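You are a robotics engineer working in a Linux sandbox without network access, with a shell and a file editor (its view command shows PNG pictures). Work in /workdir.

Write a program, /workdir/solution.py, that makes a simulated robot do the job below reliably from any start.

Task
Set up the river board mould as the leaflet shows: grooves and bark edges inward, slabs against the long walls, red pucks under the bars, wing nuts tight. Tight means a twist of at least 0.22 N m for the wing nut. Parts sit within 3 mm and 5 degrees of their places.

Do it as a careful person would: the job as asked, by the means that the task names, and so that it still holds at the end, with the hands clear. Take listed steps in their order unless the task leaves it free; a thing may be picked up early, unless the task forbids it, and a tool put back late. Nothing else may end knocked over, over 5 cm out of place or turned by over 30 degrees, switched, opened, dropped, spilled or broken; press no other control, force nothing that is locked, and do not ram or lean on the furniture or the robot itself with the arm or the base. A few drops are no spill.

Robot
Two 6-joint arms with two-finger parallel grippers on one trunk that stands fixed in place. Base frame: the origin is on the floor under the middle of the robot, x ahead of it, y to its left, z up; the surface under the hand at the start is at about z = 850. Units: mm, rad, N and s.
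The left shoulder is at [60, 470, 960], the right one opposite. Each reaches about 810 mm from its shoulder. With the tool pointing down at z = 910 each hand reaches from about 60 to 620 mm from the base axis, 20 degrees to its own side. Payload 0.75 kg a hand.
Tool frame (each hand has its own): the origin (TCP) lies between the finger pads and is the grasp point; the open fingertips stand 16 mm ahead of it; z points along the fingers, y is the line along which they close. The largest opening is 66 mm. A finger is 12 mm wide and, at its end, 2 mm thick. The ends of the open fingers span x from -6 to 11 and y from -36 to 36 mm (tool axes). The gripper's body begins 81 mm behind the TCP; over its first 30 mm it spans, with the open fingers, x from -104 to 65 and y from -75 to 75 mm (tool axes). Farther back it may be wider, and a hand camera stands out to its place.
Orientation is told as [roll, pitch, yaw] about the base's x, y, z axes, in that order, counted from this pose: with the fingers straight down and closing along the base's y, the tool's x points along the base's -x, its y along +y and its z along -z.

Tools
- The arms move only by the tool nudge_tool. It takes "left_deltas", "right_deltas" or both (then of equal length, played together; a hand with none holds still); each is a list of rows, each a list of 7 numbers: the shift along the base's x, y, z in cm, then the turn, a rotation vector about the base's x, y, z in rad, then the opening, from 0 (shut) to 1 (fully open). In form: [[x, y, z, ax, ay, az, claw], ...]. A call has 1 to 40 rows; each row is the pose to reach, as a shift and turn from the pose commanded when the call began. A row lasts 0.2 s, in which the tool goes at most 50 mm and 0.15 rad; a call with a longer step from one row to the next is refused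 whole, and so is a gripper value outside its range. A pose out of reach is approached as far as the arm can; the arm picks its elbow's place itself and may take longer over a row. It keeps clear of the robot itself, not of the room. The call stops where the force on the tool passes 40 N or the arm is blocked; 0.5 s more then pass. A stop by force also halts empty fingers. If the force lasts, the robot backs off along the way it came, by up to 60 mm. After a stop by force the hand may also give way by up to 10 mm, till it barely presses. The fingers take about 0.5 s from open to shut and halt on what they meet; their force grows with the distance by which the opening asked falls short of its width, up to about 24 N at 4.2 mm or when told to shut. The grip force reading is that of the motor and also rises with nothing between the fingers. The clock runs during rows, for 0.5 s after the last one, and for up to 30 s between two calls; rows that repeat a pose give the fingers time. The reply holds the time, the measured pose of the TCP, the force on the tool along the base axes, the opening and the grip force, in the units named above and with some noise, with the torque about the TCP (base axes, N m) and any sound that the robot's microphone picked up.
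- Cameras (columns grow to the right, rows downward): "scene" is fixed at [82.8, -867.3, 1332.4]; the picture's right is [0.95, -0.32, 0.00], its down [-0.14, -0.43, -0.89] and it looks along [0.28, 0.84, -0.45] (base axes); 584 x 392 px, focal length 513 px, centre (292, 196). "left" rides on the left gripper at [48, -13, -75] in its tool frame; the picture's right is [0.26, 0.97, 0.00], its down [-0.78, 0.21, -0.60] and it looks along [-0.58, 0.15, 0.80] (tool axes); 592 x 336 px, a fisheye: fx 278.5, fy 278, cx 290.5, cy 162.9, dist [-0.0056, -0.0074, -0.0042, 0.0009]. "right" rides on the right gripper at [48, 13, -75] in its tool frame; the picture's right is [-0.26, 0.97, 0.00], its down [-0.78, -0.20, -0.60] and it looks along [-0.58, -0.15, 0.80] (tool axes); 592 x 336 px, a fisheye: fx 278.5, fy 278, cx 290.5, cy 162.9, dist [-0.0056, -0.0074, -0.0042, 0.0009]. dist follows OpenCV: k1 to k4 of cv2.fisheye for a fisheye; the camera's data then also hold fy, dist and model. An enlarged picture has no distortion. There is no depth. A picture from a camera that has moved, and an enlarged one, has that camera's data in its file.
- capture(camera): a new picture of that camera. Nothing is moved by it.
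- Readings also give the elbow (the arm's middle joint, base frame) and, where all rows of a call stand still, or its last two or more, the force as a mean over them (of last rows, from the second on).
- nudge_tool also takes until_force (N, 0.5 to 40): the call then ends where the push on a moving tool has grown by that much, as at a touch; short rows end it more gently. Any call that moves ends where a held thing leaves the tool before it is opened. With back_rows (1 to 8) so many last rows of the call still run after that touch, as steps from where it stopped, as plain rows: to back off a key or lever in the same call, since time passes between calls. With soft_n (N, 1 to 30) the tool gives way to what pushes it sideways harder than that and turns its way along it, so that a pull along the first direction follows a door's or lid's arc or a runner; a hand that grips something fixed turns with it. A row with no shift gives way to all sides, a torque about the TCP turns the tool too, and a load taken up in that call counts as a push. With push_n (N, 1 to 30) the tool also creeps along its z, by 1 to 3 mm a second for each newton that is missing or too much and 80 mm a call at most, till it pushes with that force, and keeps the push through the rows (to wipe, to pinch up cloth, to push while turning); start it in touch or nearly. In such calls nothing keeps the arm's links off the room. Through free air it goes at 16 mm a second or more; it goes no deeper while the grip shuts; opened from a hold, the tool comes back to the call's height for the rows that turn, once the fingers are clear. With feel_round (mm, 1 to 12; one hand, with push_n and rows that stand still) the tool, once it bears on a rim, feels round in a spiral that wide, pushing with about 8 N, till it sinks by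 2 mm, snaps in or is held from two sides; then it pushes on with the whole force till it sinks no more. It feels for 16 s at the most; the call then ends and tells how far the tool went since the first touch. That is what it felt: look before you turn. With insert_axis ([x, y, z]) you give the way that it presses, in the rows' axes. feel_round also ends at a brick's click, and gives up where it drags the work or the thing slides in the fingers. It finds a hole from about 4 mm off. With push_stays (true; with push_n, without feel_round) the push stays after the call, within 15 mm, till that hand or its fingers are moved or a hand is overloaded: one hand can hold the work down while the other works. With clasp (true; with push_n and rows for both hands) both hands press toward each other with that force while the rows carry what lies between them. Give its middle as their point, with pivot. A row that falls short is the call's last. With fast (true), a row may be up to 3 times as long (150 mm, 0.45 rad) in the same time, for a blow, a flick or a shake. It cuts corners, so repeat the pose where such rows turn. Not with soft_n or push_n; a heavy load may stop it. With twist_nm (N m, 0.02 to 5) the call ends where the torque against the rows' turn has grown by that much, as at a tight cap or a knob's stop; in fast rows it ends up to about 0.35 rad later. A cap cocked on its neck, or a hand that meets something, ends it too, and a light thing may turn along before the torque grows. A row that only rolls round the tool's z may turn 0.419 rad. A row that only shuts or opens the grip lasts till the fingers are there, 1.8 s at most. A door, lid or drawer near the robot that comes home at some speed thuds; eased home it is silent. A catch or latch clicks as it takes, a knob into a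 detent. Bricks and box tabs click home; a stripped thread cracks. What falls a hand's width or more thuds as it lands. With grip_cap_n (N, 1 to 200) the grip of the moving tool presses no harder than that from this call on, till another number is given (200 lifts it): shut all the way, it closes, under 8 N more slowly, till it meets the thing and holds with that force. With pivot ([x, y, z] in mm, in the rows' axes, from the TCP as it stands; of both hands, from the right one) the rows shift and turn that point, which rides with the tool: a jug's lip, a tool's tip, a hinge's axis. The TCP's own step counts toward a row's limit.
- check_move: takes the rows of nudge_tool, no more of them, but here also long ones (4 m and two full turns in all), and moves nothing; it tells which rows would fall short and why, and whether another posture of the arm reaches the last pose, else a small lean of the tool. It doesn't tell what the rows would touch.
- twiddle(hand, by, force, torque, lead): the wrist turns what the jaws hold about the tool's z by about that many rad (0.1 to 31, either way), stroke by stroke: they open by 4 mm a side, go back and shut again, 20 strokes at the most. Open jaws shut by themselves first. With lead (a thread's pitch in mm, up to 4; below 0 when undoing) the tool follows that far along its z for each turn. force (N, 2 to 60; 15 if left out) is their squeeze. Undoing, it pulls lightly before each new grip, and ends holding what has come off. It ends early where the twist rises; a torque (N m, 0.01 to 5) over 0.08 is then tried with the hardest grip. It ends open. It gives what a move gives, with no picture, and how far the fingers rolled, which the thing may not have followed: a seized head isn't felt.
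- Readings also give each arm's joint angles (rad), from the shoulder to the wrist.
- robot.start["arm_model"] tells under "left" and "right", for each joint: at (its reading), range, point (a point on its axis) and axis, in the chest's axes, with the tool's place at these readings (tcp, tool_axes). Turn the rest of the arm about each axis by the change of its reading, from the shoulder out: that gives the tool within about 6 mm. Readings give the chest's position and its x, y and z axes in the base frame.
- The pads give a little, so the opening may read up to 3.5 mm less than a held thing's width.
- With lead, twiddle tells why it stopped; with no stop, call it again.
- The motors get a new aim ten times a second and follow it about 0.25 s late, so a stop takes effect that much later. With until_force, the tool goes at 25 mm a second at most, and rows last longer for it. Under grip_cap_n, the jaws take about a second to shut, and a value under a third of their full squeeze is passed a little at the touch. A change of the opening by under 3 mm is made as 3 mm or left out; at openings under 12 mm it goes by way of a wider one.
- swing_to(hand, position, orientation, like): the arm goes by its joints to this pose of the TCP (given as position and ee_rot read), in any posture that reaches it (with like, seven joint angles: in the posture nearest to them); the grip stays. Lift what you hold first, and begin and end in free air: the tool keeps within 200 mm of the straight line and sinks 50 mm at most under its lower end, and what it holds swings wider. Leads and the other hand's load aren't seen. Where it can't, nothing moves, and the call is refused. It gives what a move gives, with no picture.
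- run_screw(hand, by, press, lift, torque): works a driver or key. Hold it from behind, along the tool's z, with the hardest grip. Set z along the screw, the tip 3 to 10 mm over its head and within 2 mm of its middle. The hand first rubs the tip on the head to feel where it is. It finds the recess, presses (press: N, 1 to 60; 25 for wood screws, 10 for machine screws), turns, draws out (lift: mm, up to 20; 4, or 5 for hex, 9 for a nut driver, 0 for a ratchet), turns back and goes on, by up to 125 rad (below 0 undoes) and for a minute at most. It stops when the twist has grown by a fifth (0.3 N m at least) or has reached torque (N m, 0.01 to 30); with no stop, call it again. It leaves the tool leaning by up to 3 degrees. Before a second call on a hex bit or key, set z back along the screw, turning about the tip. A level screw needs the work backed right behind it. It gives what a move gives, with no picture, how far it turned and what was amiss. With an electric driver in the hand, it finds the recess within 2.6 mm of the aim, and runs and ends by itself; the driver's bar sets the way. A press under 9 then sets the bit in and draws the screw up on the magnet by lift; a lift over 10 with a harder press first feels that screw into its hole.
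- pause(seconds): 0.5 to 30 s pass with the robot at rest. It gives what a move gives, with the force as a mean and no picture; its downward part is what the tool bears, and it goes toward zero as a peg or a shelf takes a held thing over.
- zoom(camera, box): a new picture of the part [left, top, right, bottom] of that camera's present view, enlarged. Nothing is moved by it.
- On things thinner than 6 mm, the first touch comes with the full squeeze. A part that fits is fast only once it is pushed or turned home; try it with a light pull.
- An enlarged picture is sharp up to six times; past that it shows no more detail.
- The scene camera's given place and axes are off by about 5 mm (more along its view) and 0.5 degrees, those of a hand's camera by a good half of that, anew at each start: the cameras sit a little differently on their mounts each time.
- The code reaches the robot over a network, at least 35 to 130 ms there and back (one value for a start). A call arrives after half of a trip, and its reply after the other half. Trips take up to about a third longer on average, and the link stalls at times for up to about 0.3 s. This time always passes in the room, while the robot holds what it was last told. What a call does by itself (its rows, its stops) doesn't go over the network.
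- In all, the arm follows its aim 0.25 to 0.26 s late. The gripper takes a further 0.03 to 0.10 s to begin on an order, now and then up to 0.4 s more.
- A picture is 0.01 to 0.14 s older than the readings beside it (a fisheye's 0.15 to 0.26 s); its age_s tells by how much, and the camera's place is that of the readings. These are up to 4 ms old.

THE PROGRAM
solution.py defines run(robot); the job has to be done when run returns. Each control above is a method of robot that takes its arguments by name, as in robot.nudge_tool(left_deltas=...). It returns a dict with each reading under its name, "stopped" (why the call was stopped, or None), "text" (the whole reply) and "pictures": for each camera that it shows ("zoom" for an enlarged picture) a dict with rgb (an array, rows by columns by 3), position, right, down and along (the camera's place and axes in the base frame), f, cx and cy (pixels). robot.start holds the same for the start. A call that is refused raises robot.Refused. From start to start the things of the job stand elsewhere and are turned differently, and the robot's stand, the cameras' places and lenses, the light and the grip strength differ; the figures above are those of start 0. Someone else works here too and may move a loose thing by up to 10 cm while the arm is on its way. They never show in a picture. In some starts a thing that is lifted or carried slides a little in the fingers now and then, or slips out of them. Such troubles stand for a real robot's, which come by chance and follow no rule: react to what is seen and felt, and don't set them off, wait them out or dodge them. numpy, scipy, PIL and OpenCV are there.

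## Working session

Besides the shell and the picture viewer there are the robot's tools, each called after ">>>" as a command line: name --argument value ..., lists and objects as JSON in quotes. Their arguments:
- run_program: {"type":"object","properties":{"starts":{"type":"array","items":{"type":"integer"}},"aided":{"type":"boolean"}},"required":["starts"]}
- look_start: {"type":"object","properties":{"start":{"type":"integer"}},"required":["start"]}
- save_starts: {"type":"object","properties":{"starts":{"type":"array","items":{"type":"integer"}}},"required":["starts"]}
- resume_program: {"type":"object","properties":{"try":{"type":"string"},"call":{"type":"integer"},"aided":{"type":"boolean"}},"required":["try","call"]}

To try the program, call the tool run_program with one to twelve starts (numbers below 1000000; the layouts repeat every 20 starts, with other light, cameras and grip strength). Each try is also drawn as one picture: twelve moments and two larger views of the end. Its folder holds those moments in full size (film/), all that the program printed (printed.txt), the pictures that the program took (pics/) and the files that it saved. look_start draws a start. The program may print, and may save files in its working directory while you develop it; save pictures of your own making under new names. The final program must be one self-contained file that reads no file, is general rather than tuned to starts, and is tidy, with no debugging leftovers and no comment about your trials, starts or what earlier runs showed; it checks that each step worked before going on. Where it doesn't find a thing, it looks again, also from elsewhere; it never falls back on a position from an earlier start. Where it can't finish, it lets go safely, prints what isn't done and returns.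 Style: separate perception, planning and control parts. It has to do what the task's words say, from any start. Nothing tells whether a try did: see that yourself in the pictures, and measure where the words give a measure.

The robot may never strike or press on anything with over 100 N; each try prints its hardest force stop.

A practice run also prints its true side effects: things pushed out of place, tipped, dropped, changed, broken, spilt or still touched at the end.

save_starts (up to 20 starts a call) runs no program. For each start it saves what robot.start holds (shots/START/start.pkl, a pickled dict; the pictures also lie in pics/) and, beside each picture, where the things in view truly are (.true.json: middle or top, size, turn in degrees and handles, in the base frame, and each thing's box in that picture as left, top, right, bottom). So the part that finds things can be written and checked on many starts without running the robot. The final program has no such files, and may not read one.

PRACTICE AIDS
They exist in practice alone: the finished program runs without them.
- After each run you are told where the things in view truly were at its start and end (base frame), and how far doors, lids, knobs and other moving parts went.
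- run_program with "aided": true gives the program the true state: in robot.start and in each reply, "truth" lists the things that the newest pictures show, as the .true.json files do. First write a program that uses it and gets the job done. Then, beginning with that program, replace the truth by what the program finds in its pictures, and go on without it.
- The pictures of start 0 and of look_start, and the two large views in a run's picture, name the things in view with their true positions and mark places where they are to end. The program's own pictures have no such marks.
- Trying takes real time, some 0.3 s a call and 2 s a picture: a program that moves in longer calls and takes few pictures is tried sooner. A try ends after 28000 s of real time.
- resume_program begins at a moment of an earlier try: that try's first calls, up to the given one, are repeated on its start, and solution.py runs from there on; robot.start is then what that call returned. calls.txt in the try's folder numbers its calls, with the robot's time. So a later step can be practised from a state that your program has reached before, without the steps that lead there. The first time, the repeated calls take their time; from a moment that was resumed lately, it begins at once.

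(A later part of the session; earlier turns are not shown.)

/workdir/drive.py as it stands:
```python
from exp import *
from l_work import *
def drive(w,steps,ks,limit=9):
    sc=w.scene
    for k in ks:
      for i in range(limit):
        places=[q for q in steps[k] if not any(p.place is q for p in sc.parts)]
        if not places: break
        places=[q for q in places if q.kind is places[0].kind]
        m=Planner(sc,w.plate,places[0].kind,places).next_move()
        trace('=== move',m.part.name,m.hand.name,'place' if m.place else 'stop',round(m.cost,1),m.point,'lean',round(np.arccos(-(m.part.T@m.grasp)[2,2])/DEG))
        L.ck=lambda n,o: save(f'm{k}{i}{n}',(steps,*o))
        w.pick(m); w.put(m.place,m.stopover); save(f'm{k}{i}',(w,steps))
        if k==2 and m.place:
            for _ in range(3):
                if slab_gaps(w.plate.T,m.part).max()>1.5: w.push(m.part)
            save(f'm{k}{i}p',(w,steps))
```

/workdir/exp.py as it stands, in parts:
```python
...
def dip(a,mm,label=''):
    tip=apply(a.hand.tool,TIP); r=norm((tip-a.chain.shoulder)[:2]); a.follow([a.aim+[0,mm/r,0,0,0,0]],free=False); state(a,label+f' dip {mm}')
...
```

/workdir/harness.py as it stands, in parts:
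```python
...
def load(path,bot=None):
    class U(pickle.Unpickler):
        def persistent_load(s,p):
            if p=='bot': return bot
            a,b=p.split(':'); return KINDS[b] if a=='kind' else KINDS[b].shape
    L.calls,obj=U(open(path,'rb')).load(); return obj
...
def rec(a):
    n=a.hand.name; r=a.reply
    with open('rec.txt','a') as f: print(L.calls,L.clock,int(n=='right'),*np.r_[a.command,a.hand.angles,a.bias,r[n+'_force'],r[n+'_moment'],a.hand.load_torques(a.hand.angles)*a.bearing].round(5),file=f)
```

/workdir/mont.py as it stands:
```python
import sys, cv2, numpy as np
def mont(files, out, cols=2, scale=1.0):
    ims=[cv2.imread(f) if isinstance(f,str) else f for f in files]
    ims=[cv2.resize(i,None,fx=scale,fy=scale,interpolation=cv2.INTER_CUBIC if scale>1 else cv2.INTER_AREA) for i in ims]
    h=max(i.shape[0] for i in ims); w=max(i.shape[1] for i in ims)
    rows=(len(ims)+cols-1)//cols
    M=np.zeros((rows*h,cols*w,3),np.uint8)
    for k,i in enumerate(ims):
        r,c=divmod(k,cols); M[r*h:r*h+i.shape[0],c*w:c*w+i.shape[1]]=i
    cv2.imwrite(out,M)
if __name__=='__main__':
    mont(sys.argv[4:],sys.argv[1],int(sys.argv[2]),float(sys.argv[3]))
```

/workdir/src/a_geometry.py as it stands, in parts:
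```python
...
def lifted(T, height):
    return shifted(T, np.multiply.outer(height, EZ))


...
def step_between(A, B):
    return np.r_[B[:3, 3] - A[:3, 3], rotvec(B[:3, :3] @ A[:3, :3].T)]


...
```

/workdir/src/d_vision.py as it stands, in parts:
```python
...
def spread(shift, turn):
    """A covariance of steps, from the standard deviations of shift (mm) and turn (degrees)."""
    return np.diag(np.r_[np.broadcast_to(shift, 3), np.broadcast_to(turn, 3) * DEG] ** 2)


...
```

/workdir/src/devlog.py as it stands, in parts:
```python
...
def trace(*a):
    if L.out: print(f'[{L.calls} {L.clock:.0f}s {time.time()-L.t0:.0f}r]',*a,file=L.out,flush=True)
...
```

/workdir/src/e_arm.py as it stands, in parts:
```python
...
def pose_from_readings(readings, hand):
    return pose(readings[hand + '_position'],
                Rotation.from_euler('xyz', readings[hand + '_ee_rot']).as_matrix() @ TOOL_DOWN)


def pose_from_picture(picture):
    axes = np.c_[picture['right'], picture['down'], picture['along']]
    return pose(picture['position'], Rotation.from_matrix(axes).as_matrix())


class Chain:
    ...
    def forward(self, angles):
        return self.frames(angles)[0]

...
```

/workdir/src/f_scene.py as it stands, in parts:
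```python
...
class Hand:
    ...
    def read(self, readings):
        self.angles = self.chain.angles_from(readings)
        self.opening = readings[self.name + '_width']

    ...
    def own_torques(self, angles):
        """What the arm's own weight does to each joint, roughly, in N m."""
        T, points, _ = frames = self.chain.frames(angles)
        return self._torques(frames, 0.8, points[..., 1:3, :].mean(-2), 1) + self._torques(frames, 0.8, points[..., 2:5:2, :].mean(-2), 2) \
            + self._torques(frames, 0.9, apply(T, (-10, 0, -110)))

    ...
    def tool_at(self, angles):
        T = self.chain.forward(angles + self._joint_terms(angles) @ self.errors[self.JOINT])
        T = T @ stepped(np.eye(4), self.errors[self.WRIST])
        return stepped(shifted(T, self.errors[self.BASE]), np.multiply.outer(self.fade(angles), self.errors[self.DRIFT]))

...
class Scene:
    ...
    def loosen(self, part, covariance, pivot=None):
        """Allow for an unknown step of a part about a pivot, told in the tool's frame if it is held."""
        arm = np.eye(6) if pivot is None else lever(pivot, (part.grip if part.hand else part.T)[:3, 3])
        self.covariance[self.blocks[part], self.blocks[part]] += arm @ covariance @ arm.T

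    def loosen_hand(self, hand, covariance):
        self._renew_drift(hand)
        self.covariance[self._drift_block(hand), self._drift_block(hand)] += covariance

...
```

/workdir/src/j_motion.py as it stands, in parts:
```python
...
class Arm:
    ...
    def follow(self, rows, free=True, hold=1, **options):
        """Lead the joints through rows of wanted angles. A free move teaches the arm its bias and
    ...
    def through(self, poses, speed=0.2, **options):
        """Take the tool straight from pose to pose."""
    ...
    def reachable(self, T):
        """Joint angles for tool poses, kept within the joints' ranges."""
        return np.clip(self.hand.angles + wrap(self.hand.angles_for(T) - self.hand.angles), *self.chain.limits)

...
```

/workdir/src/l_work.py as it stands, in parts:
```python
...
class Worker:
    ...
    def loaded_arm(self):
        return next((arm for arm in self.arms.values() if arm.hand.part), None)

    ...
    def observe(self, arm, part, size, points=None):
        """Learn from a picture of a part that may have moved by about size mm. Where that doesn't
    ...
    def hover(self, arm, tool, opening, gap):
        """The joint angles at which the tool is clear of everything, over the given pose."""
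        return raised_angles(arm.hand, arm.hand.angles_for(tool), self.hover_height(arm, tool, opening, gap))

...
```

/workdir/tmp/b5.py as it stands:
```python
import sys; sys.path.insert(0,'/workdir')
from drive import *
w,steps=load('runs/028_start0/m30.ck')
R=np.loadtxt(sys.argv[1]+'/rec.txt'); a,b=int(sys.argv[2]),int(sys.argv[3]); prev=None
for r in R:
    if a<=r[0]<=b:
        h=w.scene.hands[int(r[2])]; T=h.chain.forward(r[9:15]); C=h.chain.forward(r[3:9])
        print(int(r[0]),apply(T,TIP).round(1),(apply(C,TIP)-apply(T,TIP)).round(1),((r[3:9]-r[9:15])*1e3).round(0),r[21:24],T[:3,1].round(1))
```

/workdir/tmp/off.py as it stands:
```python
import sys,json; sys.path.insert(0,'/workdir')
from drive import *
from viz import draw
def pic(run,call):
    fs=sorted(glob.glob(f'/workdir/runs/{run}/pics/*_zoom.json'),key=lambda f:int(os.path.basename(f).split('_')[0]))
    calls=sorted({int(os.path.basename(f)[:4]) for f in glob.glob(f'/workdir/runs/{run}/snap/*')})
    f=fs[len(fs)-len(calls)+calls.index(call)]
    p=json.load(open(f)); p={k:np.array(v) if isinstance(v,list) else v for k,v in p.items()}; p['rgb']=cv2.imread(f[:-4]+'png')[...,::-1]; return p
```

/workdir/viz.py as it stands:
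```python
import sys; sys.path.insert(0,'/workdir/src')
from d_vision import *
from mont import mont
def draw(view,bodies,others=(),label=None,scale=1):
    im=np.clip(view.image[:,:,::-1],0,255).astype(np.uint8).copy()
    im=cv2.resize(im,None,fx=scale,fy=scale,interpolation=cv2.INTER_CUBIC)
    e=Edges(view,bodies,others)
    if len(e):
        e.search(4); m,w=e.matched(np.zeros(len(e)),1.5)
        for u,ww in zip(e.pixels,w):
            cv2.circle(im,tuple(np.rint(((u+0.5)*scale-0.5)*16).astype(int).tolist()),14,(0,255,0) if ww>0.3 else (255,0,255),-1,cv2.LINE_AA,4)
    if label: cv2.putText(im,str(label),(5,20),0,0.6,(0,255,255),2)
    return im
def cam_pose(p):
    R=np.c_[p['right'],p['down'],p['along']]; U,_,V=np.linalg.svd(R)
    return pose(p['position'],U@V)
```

View /workdir/tmp/a.png

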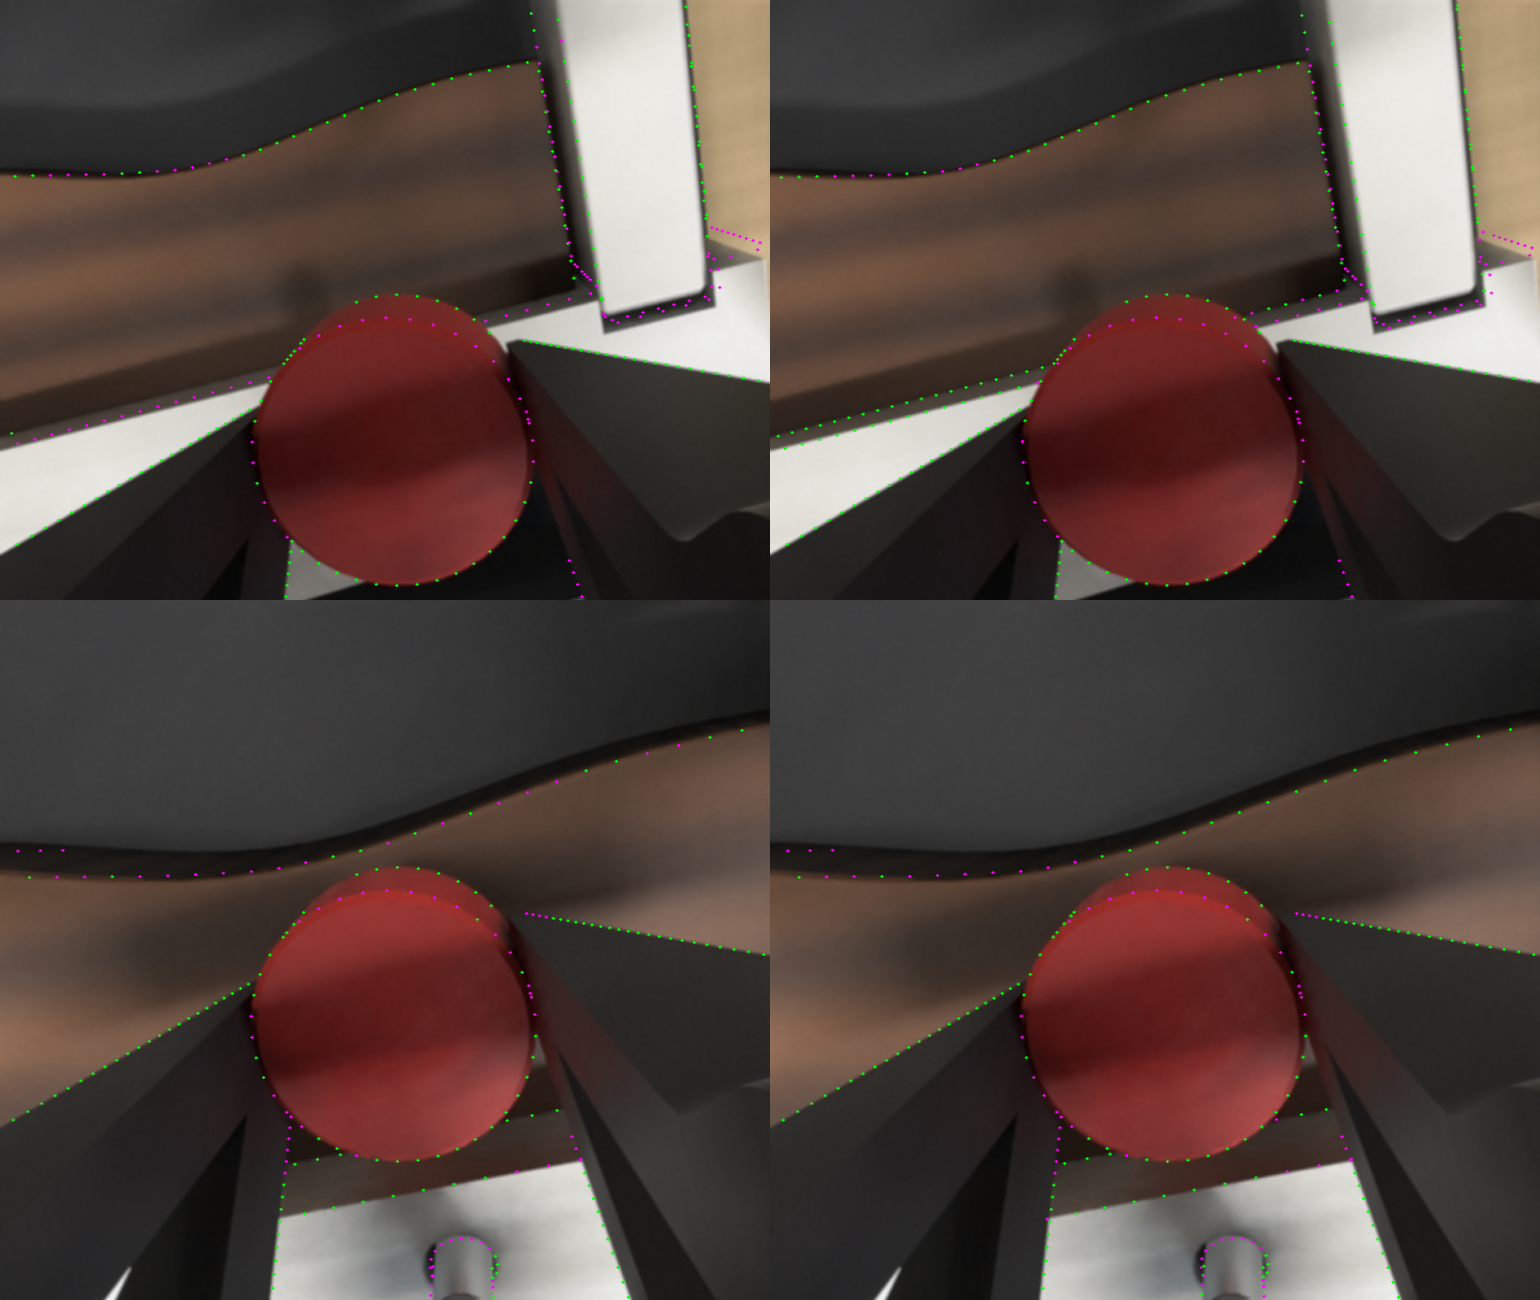

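```bash
cd /workdir && cat > solution.py <<'E'
import sys; sys.path.insert(0,'/workdir')
from drive import *
def run(robot):
    robot=Bot(robot); steps,w,place,local=load('/workdir/runs/028_start0/m50over.ck',robot)
    arm=w.loaded_arm(); hand=arm.hand; part=hand.part; sc=w.scene
    entry=lambda: lifted(w.plate.T@local,place.entry)
    def see(l):
        was=step_between(entry(),part.T)[:3]
        for p in sc.parts:
            if p.place: sc.loosen(p,spread([.3,.3,.1],0.05))
        sc.loosen_hand(hand,spread(1.5,0.05)); ok=w.observe(arm,part,0.3)
        trace('SEE',l,ok,was,'->',step_between(entry(),part.T)[:3],'grip',part.grip[:3,3],'tilt',part.T[:3,2]/DEG,'w',hand.opening,'F',arm.reply['right_force'])
    tool=lambda h: lifted(entry(),h)@inv(part.grip)
    see('over')
    arm.through([hand.tool_at(w.hover(arm,tool(3),None,6)),tool(5)]); see('hover'); robot.pause(seconds=1); see('again')
    for i in range(3):
        arm.follow([arm.reachable(tool(3))]); see('home')
    for d in (3,2,2,2,2,2):
        arm.dip(d); see('dip')
        if hand.opening<20: break
E
```

```text
(no output)
```

>>> resume_program --try "028_start0" --call 434

```text
start 0: the program ran to its end; ended at 823 s after 23 calls; force stops 0; side effects: rm washer1 is still touched; picture: runs/029_start0/film.png
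truly, at the start (base frame, mm): long mould wall middle [527.0, 10.0, 882.0], turned -96.0 degrees; end wall middle [379.0, 487.0, 882.0], turned -62.0 degrees; clamp bar middle [390.0, -199.0, 870.0], turned -96.0 degrees; long mould wall middle [586.0, 4.0, 882.0], turned 84.0 degrees; end wall middle [566.0, 546.0, 876.0], turned -59.0 degrees; clamp bar middle [384.0, -259.0, 870.0], turned -96.0 degrees; walnut slab middle [455.0, 250.0, 874.0], turned 174.0 degrees; ash slab middle [465.0, 341.0, 874.0], turned 174.0 degrees; pressure puck middle [283.0, -309.0, 869.0], turned -96.0 degrees; wide washer middle [278.0, -361.0, 871.0], turned -96.0 degrees; pressure puck middle [353.0, -316.0, 869.0], turned -96.0 degrees; wide washer middle [347.0, -368.0, 871.0], turned -96.0 degrees; pressure puck middle [433.0, -328.0, 869.0], turned 84.0 degrees; wide washer middle [417.0, -375.0, 871.0], turned -96.0 degrees; pressure puck middle [546.0, -366.0, 869.0], turned -24.0 degrees; wide washer middle [487.0, -383.0, 871.0], turned -96.0 degrees
truly, at the end (base frame, mm): long mould wall middle [290.0, 35.0, 899.0], turned -96.0 degrees; end wall middle [391.0, 176.0, 899.0], turned 84.0 degrees; clamp bar middle [370.0, -55.0, 927.0], turned -96.0 degrees; long mould wall middle [465.0, 17.0, 899.0], turned 84.0 degrees; end wall middle [364.0, -123.0, 899.0], turned -96.0 degrees; clamp bar middle [387.0, 106.0, 927.0], turned 84.0 degrees; walnut slab middle [330.0, 32.0, 891.0], turned -96.0 degrees; ash slab middle [425.0, 20.0, 891.0], turned 84.0 degrees; pressure puck middle [423.0, -62.0, 911.0], turned 108.0 degrees; wide washer middle [278.0, -361.0, 871.0], turned -96.0 degrees; pressure puck middle [316.0, -50.0, 911.0], turned 34.0 degrees;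 wide washer middle [282.0, -46.0, 946.0], turned -43.0 degrees; pressure puck middle [438.0, 98.0, 911.0], turned 173.0 degrees; wide washer middle [417.0, -375.0, 871.0], turned -96.0 degrees; pressure puck middle [332.0, 108.0, 911.0], turned -60.0 degrees; wide washer middle [487.0, -383.0, 871.0], turned -96.0 degrees
```

```bash
cd /workdir && ./lg "" " saw " | cut -c1-170; rm -f tmp/a.png; python3 mont.py tmp/a.png 4 0.55 runs/029_start0/snap/*.jpg; python3 tmp/b5.py runs/029_start0 435 470
```

```text
/workdir/runs/029_start0
[435 0s] fit right [0.72 295.] [0.12 -0.16 0.09 0.01 -0.02 -0.] [plate 0.41, LW 0.75, bar 0.90, walnut 0.59, washer 0.67]
[435 0s] SEE over True [-19.18 0.66 18.19] -> [-19.43 0.66 18.32] grip [2.01 -0.31 15.25] tilt [-0.46 -0.52 57.29] w 22.0 F [0.8, 1.6, 0.3]
[437 806s] fit right [0.77 270.] [0.04 0.22 -0.24 0.01 0. 0.] [LW 0.57, bar 0.94, walnut 0.60, washer 0.60]
[437 806s] fit right [0.78 271.] [0.1 0.15 -0.26 0.05 0.02 0.] [LW 0.56, bar 0.86, walnut 0.67, washer 0.64]
[437 806s] SEE hover True [-0.01 -1.75 6.13] -> [-0.33 -4.09 6.1] grip [1.94 -0.35 15.26] tilt [0.06 -0.17 57.3] w 22.0 F [-0.3, -1.4, -0.1]
[439 808s] fit right [0.79 269.] [-0.03 0.02 0.07 0.01 0.01 0.] [LW 0.57, bar 0.93, walnut 0.89, washer 0.61]
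[439 808s] fit right [0.79 273.] [0.02 -0.02 0.05 0.02 0.02 0.] [LW 0.56, bar 0.86, walnut 0.89, washer 0.64]
[439 808s] SEE again True [-0.33 -4.09 6.1] -> [-0.35 -4.08 6.] grip [1.91 -0.38 15.34] tilt [0.05 -0.35 57.29] w 22.0 F [-0.3, -1.4, -0.1]
[441 810s] fit right [0.79 256.] [-0.12 -0.13 0.25 -0. 0. -0.01] [LW 0.62, bar 0.85, walnut 0.88, washer 0.58]
[441 810s] fit right [0.79 262.] [-0.11 -0.13 0.25 0. 0.01 -0.02] [LW 0.61, bar 0.90, walnut 0.88, washer 0.60]
[441 810s] SEE home True [-0.65 -2.32 2.21] -> [-0.84 -4.57 2.33] grip [1.98 -0.39 15.32] tilt [0.2 0.4 57.29] w 22.0 F [-0.8, -4.5, -0.8]
[443 811s] fit right [0.8 247.] [0.07 0.11 -0.13 -0. 0. -0.] [LW 0.58, bar 0.97, walnut 0.93, washer 0.57]
[443 811s] fit right [0.8 250.] [0.09 0.11 -0.13 0. 0.02 -0.] [LW 0.58, bar 0.97, walnut 0.93, washer 0.61]
[443 811s] SEE home True [-0.24 -0.01 3.01] -> [-0.59 -2.43 2.92] grip [1.98 -0.4 15.29] tilt [0.18 0.17 57.3] w 22.0 F [-2.6, -5.5, -2.7]
[445 813s] fit right [0.8 246.] [-0.03 -0.05 -0.06 0. 0. 0.] [LW 0.56, bar 0.99, walnut 0.89, washer 0.60]
[445 813s] fit right [0.8 246.] [-0. -0.06 -0.06 0. 0.02 0.] [LW 0.56, bar 0.99, walnut 0.89, washer 0.61]
[445 813s] SEE home True [-0.17 0.63 2.53] -> [-0.59 -1.9 2.47] grip [1.98 -0.41 15.29] tilt [0.24 0.17 57.3] w 22.0 F [-0.5, -2.3, -1.6]
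[447 814s] fit right [0.8 240.] [0.03 -0.25 0.19 -0. 0. -0.01] [LW 0.59, bar 0.74, walnut 0.89, washer 0.57]
[447 814s] fit right [0.81 238.] [0.04 -0.24 0.19 -0. 0.01 -0.02] [LW 0.58, bar 0.74, walnut 0.89, washer 0.58]
[447 814s] SEE dip True [-0.26 1.07 -1.61] -> [-0.4 -1.34 -1.55] grip [1.97 -0.42 15.32] tilt [0.34 0.44 57.29] w 22.0 F [-0.7, -3.2, 0.3]
[449 816s] fit right [0.81 240.] [0.01 -0.02 0.1 -0. 0. -0.] [LW 0.67, bar 0.76, walnut 0.91, washer 0.59]
[449 816s] fit right [0.82 241.] [0.01 -0.03 0.1 0. 0. -0.] [LW 0.68, bar 0.76, walnut 0.91, washer 0.64]
[449 816s] SEE dip True [-0.24 0.84 -1.64] -> [-0.4 -1.36 -1.68] grip [1.97 -0.42 15.33] tilt [0.37 0.43 57.29] w 22.0 F [0.7, -0.2, 6.9]
[451 818s] fit right [0.82 258.] [-0.26 0.01 -0.03 0. -0.01 -0.] [plate 0.91, LW 0.72, bar 0.71, walnut 0.88, washer 0.60]
[451 818s] fit right [0.82 239.] [-0. 0.04 -0.03 0. 0. -0.] [LW 0.71, bar 0.75, walnut 0.88, washer 0.60]
[451 818s] SEE dip True [-0.15 0.81 -1.75] -> [-0.54 -1.2 -1.83] grip [1.77 -0.42 15.3] tilt [0.32 0.43 57.29] w 22.0 F [-1.4, -2.1, 3.8]
[453 819s] fit right [0.8 262.] [-0.34 -0.08 0.02 -0. -0. 0.] [plate 0.85, LW 0.75, bar 0.74, walnut 0.86, washer 0.57]
[453 819s] fit right [0.8 262.] [-0.36 -0.07 0.03 -0. -0.02 0.01] [plate 0.85, LW 0.75, bar 0.74, walnut 0.86, washer 0.57]
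[453 819s] SEE dip True [-0.19 1.06 -2.22] -> [-0.66 -0.95 -2.21] grip [1.88 -0.43 15.4] tilt [0.31 0.37 57.29] w 22.0 F [-0.5, -0.3, 4.1]
[455 821s] fit right [0.81 252.] [0.02 0.21 0.03 0. -0. 0.] [plate 0.79, LW 0.60, bar 0.78, walnut 0.76, washer 0.62]
[455 821s] fit right [0.8 253.] [0.03 0.21 0.03 0.01 0. 0.01] [plate 0.79, LW 0.52, bar 0.78, walnut 0.76, washer 0.61]
[455 821s] SEE dip True [-0.47 1.84 -8.76] -> [-0.63 -0.29 -8.75] grip [1.92 -0.44 15.43] tilt [0.73 0.96 57.28] w 22.0 F [-0.8, -0.8, 0.5]
[457 822s] fit right [0.81 252.] [0.24 0.05 0.06 -0. -0. -0.] [plate 0.76, LW 0.69, bar 0.81, walnut 0.77, washer 0.63]
[457 822s] fit right [0.8 252.] [0.24 0.06 0.06 -0.01 -0. -0.01] [plate 0.76, LW 0.69, bar 0.81, walnut 0.77, washer 0.60]
[457 822s] SEE dip True [-0.61 2.03 -9.83] -> [-0.72 -0.28 -10.02] grip [1.91 -0.44 15.45] tilt [0.83 1.06 57.28] w 22.0 F [-1.1, -1.2, 0.6]
436 [278.8 -40.4 958.3] [ 1.5  2.3 10. ] [ -3. -12. -14.   6.   3.   1.] [-0.3 -1.4 -0.1] [-0.1 -1.  -0. ]
440 [278.2 -41.4 954.5] [ 1.9  3.7 12. ] [ -3. -14. -17.   7.   1.  -6.] [-0.8 -4.5 -0.8] [-0.1 -1.  -0. ]
442 [278.7 -38.9 955.1] [ 1.7  2.5 11.5] [ -4. -16. -13.   7.   0.  -7.] [-2.6 -5.5 -2.7] [-0.1 -1.  -0. ]
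444 [278.7 -38.4 954.8] [ 1.8  1.8 12. ] [ -5. -18. -10.   7.   0.  -8.] [-0.5 -2.3 -1.6] [-0.1 -1.  -0. ]
446 [278.6 -37.9 950.6] [1.9 1.3 4.8] [ -5.  -4. -11.   6.   3.  -6.] [-0.7 -3.2  0.3] [-0.1 -1.  -0. ]
448 [278.6 -37.9 950.5] [1.9 1.3 3. ] [ -5.   0. -11.   6.   3.  -6.] [ 0.7 -0.2  6.9] [-0.1 -1.  -0. ]
450 [278.7 -37.9 950.3] [1.8 1.3 1.1] [ -5.   4. -11.   6.   4.  -6.] [-1.4 -2.1  3.8] [-0.1 -1.  -0. ]
452 [278.8 -37.7 949.9] [ 1.6  1.1 -0.5] [ -5.   7. -10.   6.   4.  -6.] [-0.5 -0.3  4.1] [-0.1 -1.  -0. ]
454 [278.8 -36.9 943.3] [1.6 0.2 4. ] [-5. -5. -6.  5.  4. -6.] [-0.8 -0.8  0.5] [-0.1 -1.  -0. ]
456 [278.6 -36.9 942.2] [1.8 0.2 3.1] [-5. -2. -7.  4.  4. -4.] [-1.1 -1.2  0.6] [-0.1 -1.  -0. ]
```

View /workdir/tmp/a.png

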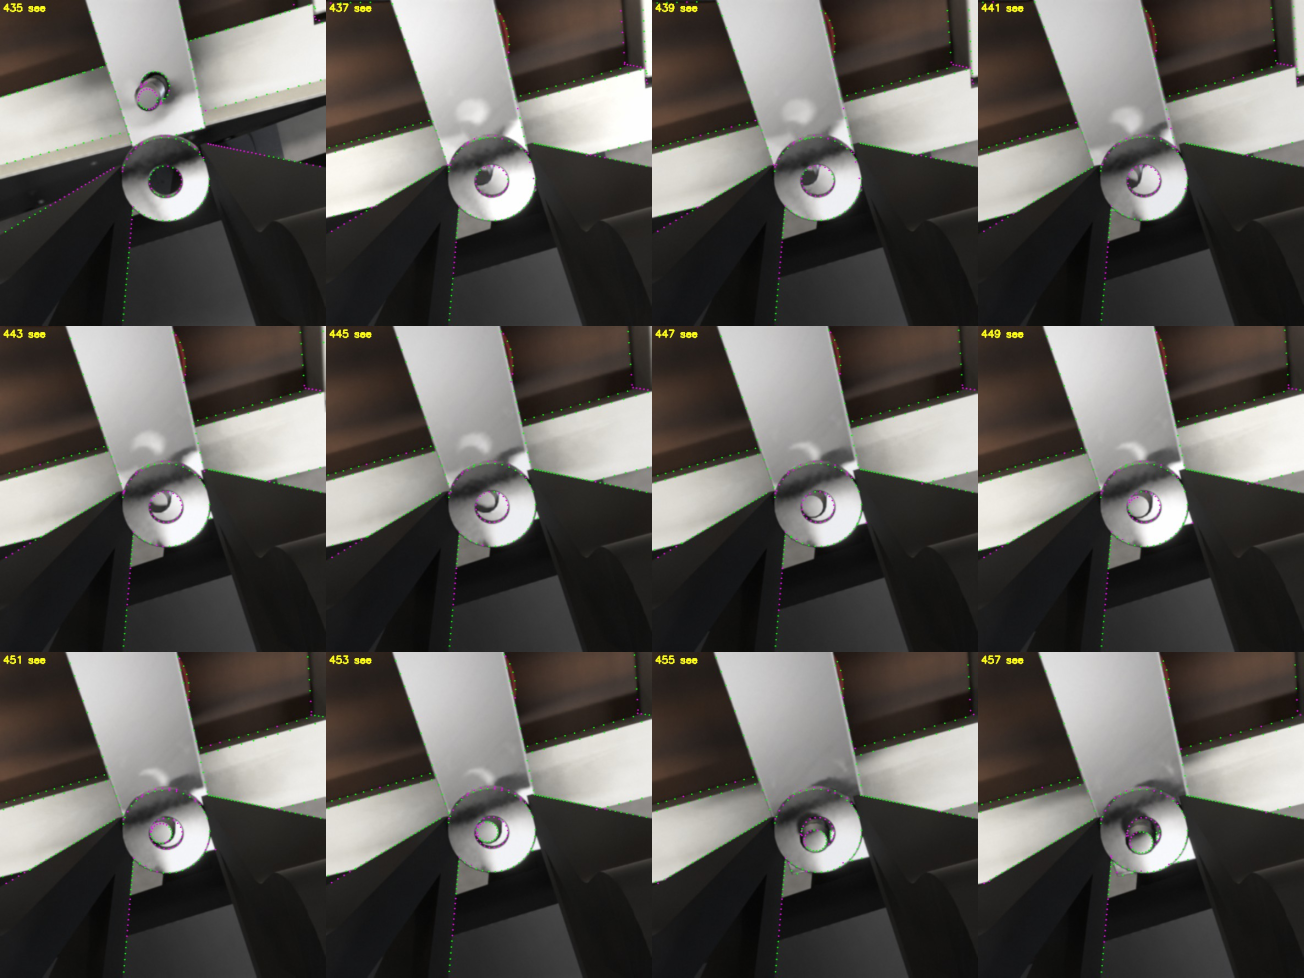

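```bash
cd /workdir && cat > tmp/o2.py <<'E'
from off import *
run='028_start0'; steps,w,place,local=load(f'/workdir/runs/{run}/m30over.ck'); sc=w.scene
for h in sc.hands: print(h.given_mount.round(3))
R=np.loadtxt(f'/workdir/runs/{run}/rec.txt')
calls=sorted({int(os.path.basename(f)[:4]) for f in glob.glob(f'/workdir/runs/{run}/snap/*')})
for c in calls[::5]:
    r=R[R[:,0]==c-1][0]; h=sc.hands[int(r[2])]; T=h.chain.forward(r[9:15]); p=pic(run,c)
    print(c,h.name,step_between(np.eye(4),inv(T)@pose_from_picture(p)@inv(h.given_mount))*[1,1,1,57,57,57])
for s in (0,1,7,12):
    st=pickle.load(open(f'/workdir/shots/{s}/start.pkl','rb'))
    for n in ('left','right'): print(s,n,(inv(pose_from_readings(st,n))@pose_from_picture(st['pictures'][n]))[:3].round(3).ravel())
E
cd tmp; python3 o2.py
```

```text
[[  0.26  -0.78  -0.58  47.97]
 [  0.97   0.21   0.15 -12.75]
 [ -0.    -0.6    0.8  -74.79]
 [  0.     0.     0.     1.  ]]
[[ -0.26  -0.78  -0.57  48.08]
 [  0.97  -0.2   -0.15  11.68]
 [  0.    -0.59   0.8  -74.94]
 [  0.     0.     0.     1.  ]]
131 right [-0.84  1.76 -0.21 -0.03 -0.24  0.07]
160 right [-0.12  0.24  0.05 -0.02 -0.06 -0.02]
185 left [ 0.68  0.71  0.07  0.14 -0.16 -0.07]
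209 left [ 0.57 -0.04 -0.19 -0.09 -0.19 -0.01]
230 left [ 0.21 -0.49  0.1  -0.1  -0.04 -0.02]
253 right [ 0.09  2.34  0.19 -0.13 -0.26  0.04]
273 right [-0.1   2.57  0.02 -0.14 -0.31 -0.01]
291 right [-0.5   1.83 -0.86 -0.02 -0.28  0.06]
310 right [-0.15  2.43 -0.19 -0.12 -0.26  0.06]
332 left [-0.48  0.12  0.16  0.01  0.02  0.02]
352 right [ 0.1   2.63  0.   -0.17 -0.28  0.  ]
370 right [ 0.15  2.44  0.13 -0.14 -0.19 -0.01]
391 right [-0.23  0.08 -0.11 -0.04 -0.08  0.09]
411 left [ 0.55 -0.05 -0.    0.01 -0.22  0.04]
427 right [ 1.25  1.95  0.36 -0.23 -0.17 -0.01]
0 left [  0.26  -0.78  -0.58  47.97   0.97   0.21   0.15 -12.75  -0.    -0.6    0.8  -74.79]
0 right [ -0.26  -0.78  -0.57  48.08   0.97  -0.2   -0.15  11.68   0.    -0.59   0.8  -74.94]
1 left [  0.26  -0.78  -0.58  48.67   0.97   0.2    0.15 -12.55   0.    -0.6    0.8  -74.79]
1 right [ -0.26  -0.78  -0.58  47.42   0.97  -0.2   -0.15  12.83   0.    -0.6    0.8  -74.79]
7 left [  0.26  -0.78  -0.58  47.4    0.97   0.2    0.15 -12.65   0.    -0.6    0.8  -74.75]
7 right [ -0.26  -0.77  -0.58  48.55   0.97  -0.21  -0.15  12.12  -0.    -0.6    0.8  -74.53]
12 left [  0.26  -0.78  -0.58  48.71   0.97   0.21   0.15 -13.25  -0.    -0.6    0.8  -74.83]
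12 right [ -0.25  -0.78  -0.58  48.23   0.97  -0.2   -0.15  13.58  -0.    -0.6    0.8  -74.86]
```

```bash
cd /workdir && cat tmp/b4.py; python3 - <<'E'
import pickle,glob
for f in glob.glob('runs/*/log.pkl')[:6]:
    st,log=pickle.load(open(f,'rb'))
    z=[r for n,k,r,*_ in log if n=='zoom']
    if z: print(f,list(z[0].keys())); break
E
```

```text
import sys; sys.path.insert(0,'/workdir')
from exp import *
np.set_printoptions(precision=1,suppress=True,linewidth=220)
start=pickle.load(open('/workdir/shots/0/start.pkl','rb')); sc=Scene(start)
d=np.loadtxt(sys.argv[1]); log=open(sys.argv[1].replace('rec','log')).read()
import re
free={int(m) for m in re.findall(r'\[(\d+) \d+s \d+r\] +home [1-9]',log)}|{int(m)-1 for m in re.findall(r'\[(\d+) \d+s \d+r\] CHECKPOINT m\d+over',log)}
for r in d:
    if int(r[0]) in free:
        h=sc.hands[int(r[2])]; c,a=r[3:9],r[9:15]
        print(int(r[0]),int(r[2]),'resid',(c-a+h.own_torques(a)*OWN_SAG)*1e3,'load',np.round(r[27:33],2).tolist())
runs/004_start17/log.pkl ['stopped', 'text', '6.02 times; it has an f, cx and cy of its own', 'truth', 'pictures']
```

```bash
cd /workdir && cat > tmp/b4.py <<'E'
import sys; sys.path.insert(0,'/workdir')
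from exp import *
import re
np.set_printoptions(precision=1,suppress=True,linewidth=220)
start=pickle.load(open('/workdir/shots/0/start.pkl','rb')); sc=Scene(start)
rows=[]
for run in sys.argv[1:]:
    d=np.loadtxt(run+'/rec.txt'); log=open(run+'/log.txt').read()
    free={int(m) for m in re.findall(r'\[(\d+) \d+s \d+r\] +home [1-9]',log)}|{int(m)-1 for m in re.findall(r'\[(\d+) \d+s \d+r\] CHECKPOINT m\d+over',log)}|{int(m)-1 for m in re.findall(r'\[(\d+) \d+s \d+r\] +home 0',log)}
    for r,q in zip(d[1:],d):
        if int(r[0]) in free:
            h=sc.hands[int(r[2])]; c,a=r[3:9],r[9:15]; mv=a-q[9:15] if q[2]==r[2] else a*0
            rows.append((int(r[2]),(c-a)*1e3,h.own_torques(a),r[27:33],np.tanh(mv/0.003),a))
for hand in (0,1):
  R=[r for r in rows if r[0]==hand]; print('hand',hand,len(R))
  for j in range(6):
    y=np.array([r[1][j] for r in R]); X=np.array([[1,r[2][j],r[3][j],r[4][j]] for r in R])
    k=np.linalg.solve(X.T@X+np.diag([1e-3,0.02,0.02,0.01]),X.T@y); print(j,k,'res',(y-X@k).std().round(1),'own range',X[:,1].min().round(1),X[:,1].max().round(1),'load max',np.abs(X[:,2]).max().round(2))
E
python3 tmp/b4.py runs/026_start0 runs/028_start0
```

```text
hand 0 43
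0 [1.3 0.  0.  0.3] res 2.8 own range 0.0 0.0 load max 0.0
1 [-9.5 -0.7 -8.2  4.2] res 5.0 own range 3.6 9.6 load max 1.67
2 [ 24.6 -11.7   6.1  -0.4] res 7.0 own range 3.4 4.1 load max 1.12
3 [ -0.4 -15.4  33.3   0.4] res 3.6 own range -0.0 0.2 load max 0.17
4 [ 6.9  0.7  3.3 -2.9] res 6.9 own range -0.2 0.3 load max 0.17
5 [-1.7 17.3 -0.3 -0.7] res 4.6 own range -0.0 0.0 load max 0.01
hand 1 69
0 [-2.8  0.   0.  -0.2] res 2.9 own range 0.0 0.0 load max 0.0
1 [-10.3  -1.1  -7.8   5.8] res 4.7 own range 4.0 9.7 load max 2.1
2 [ 57.1 -18.7   4.5   0.5] res 5.5 own range 3.1 4.2 load max 1.36
3 [ 2.5 23.7 -8.5  0.4] res 4.1 own range -0.3 0.3 load max 0.33
4 [  0.8  27.  -18.7  -0.1] res 3.7 own range -0.2 0.4 load max 0.41
5 [-2.7 45.  -3.4 -1. ] res 5.8 own range -0.0 0.0 load max 0.0
```

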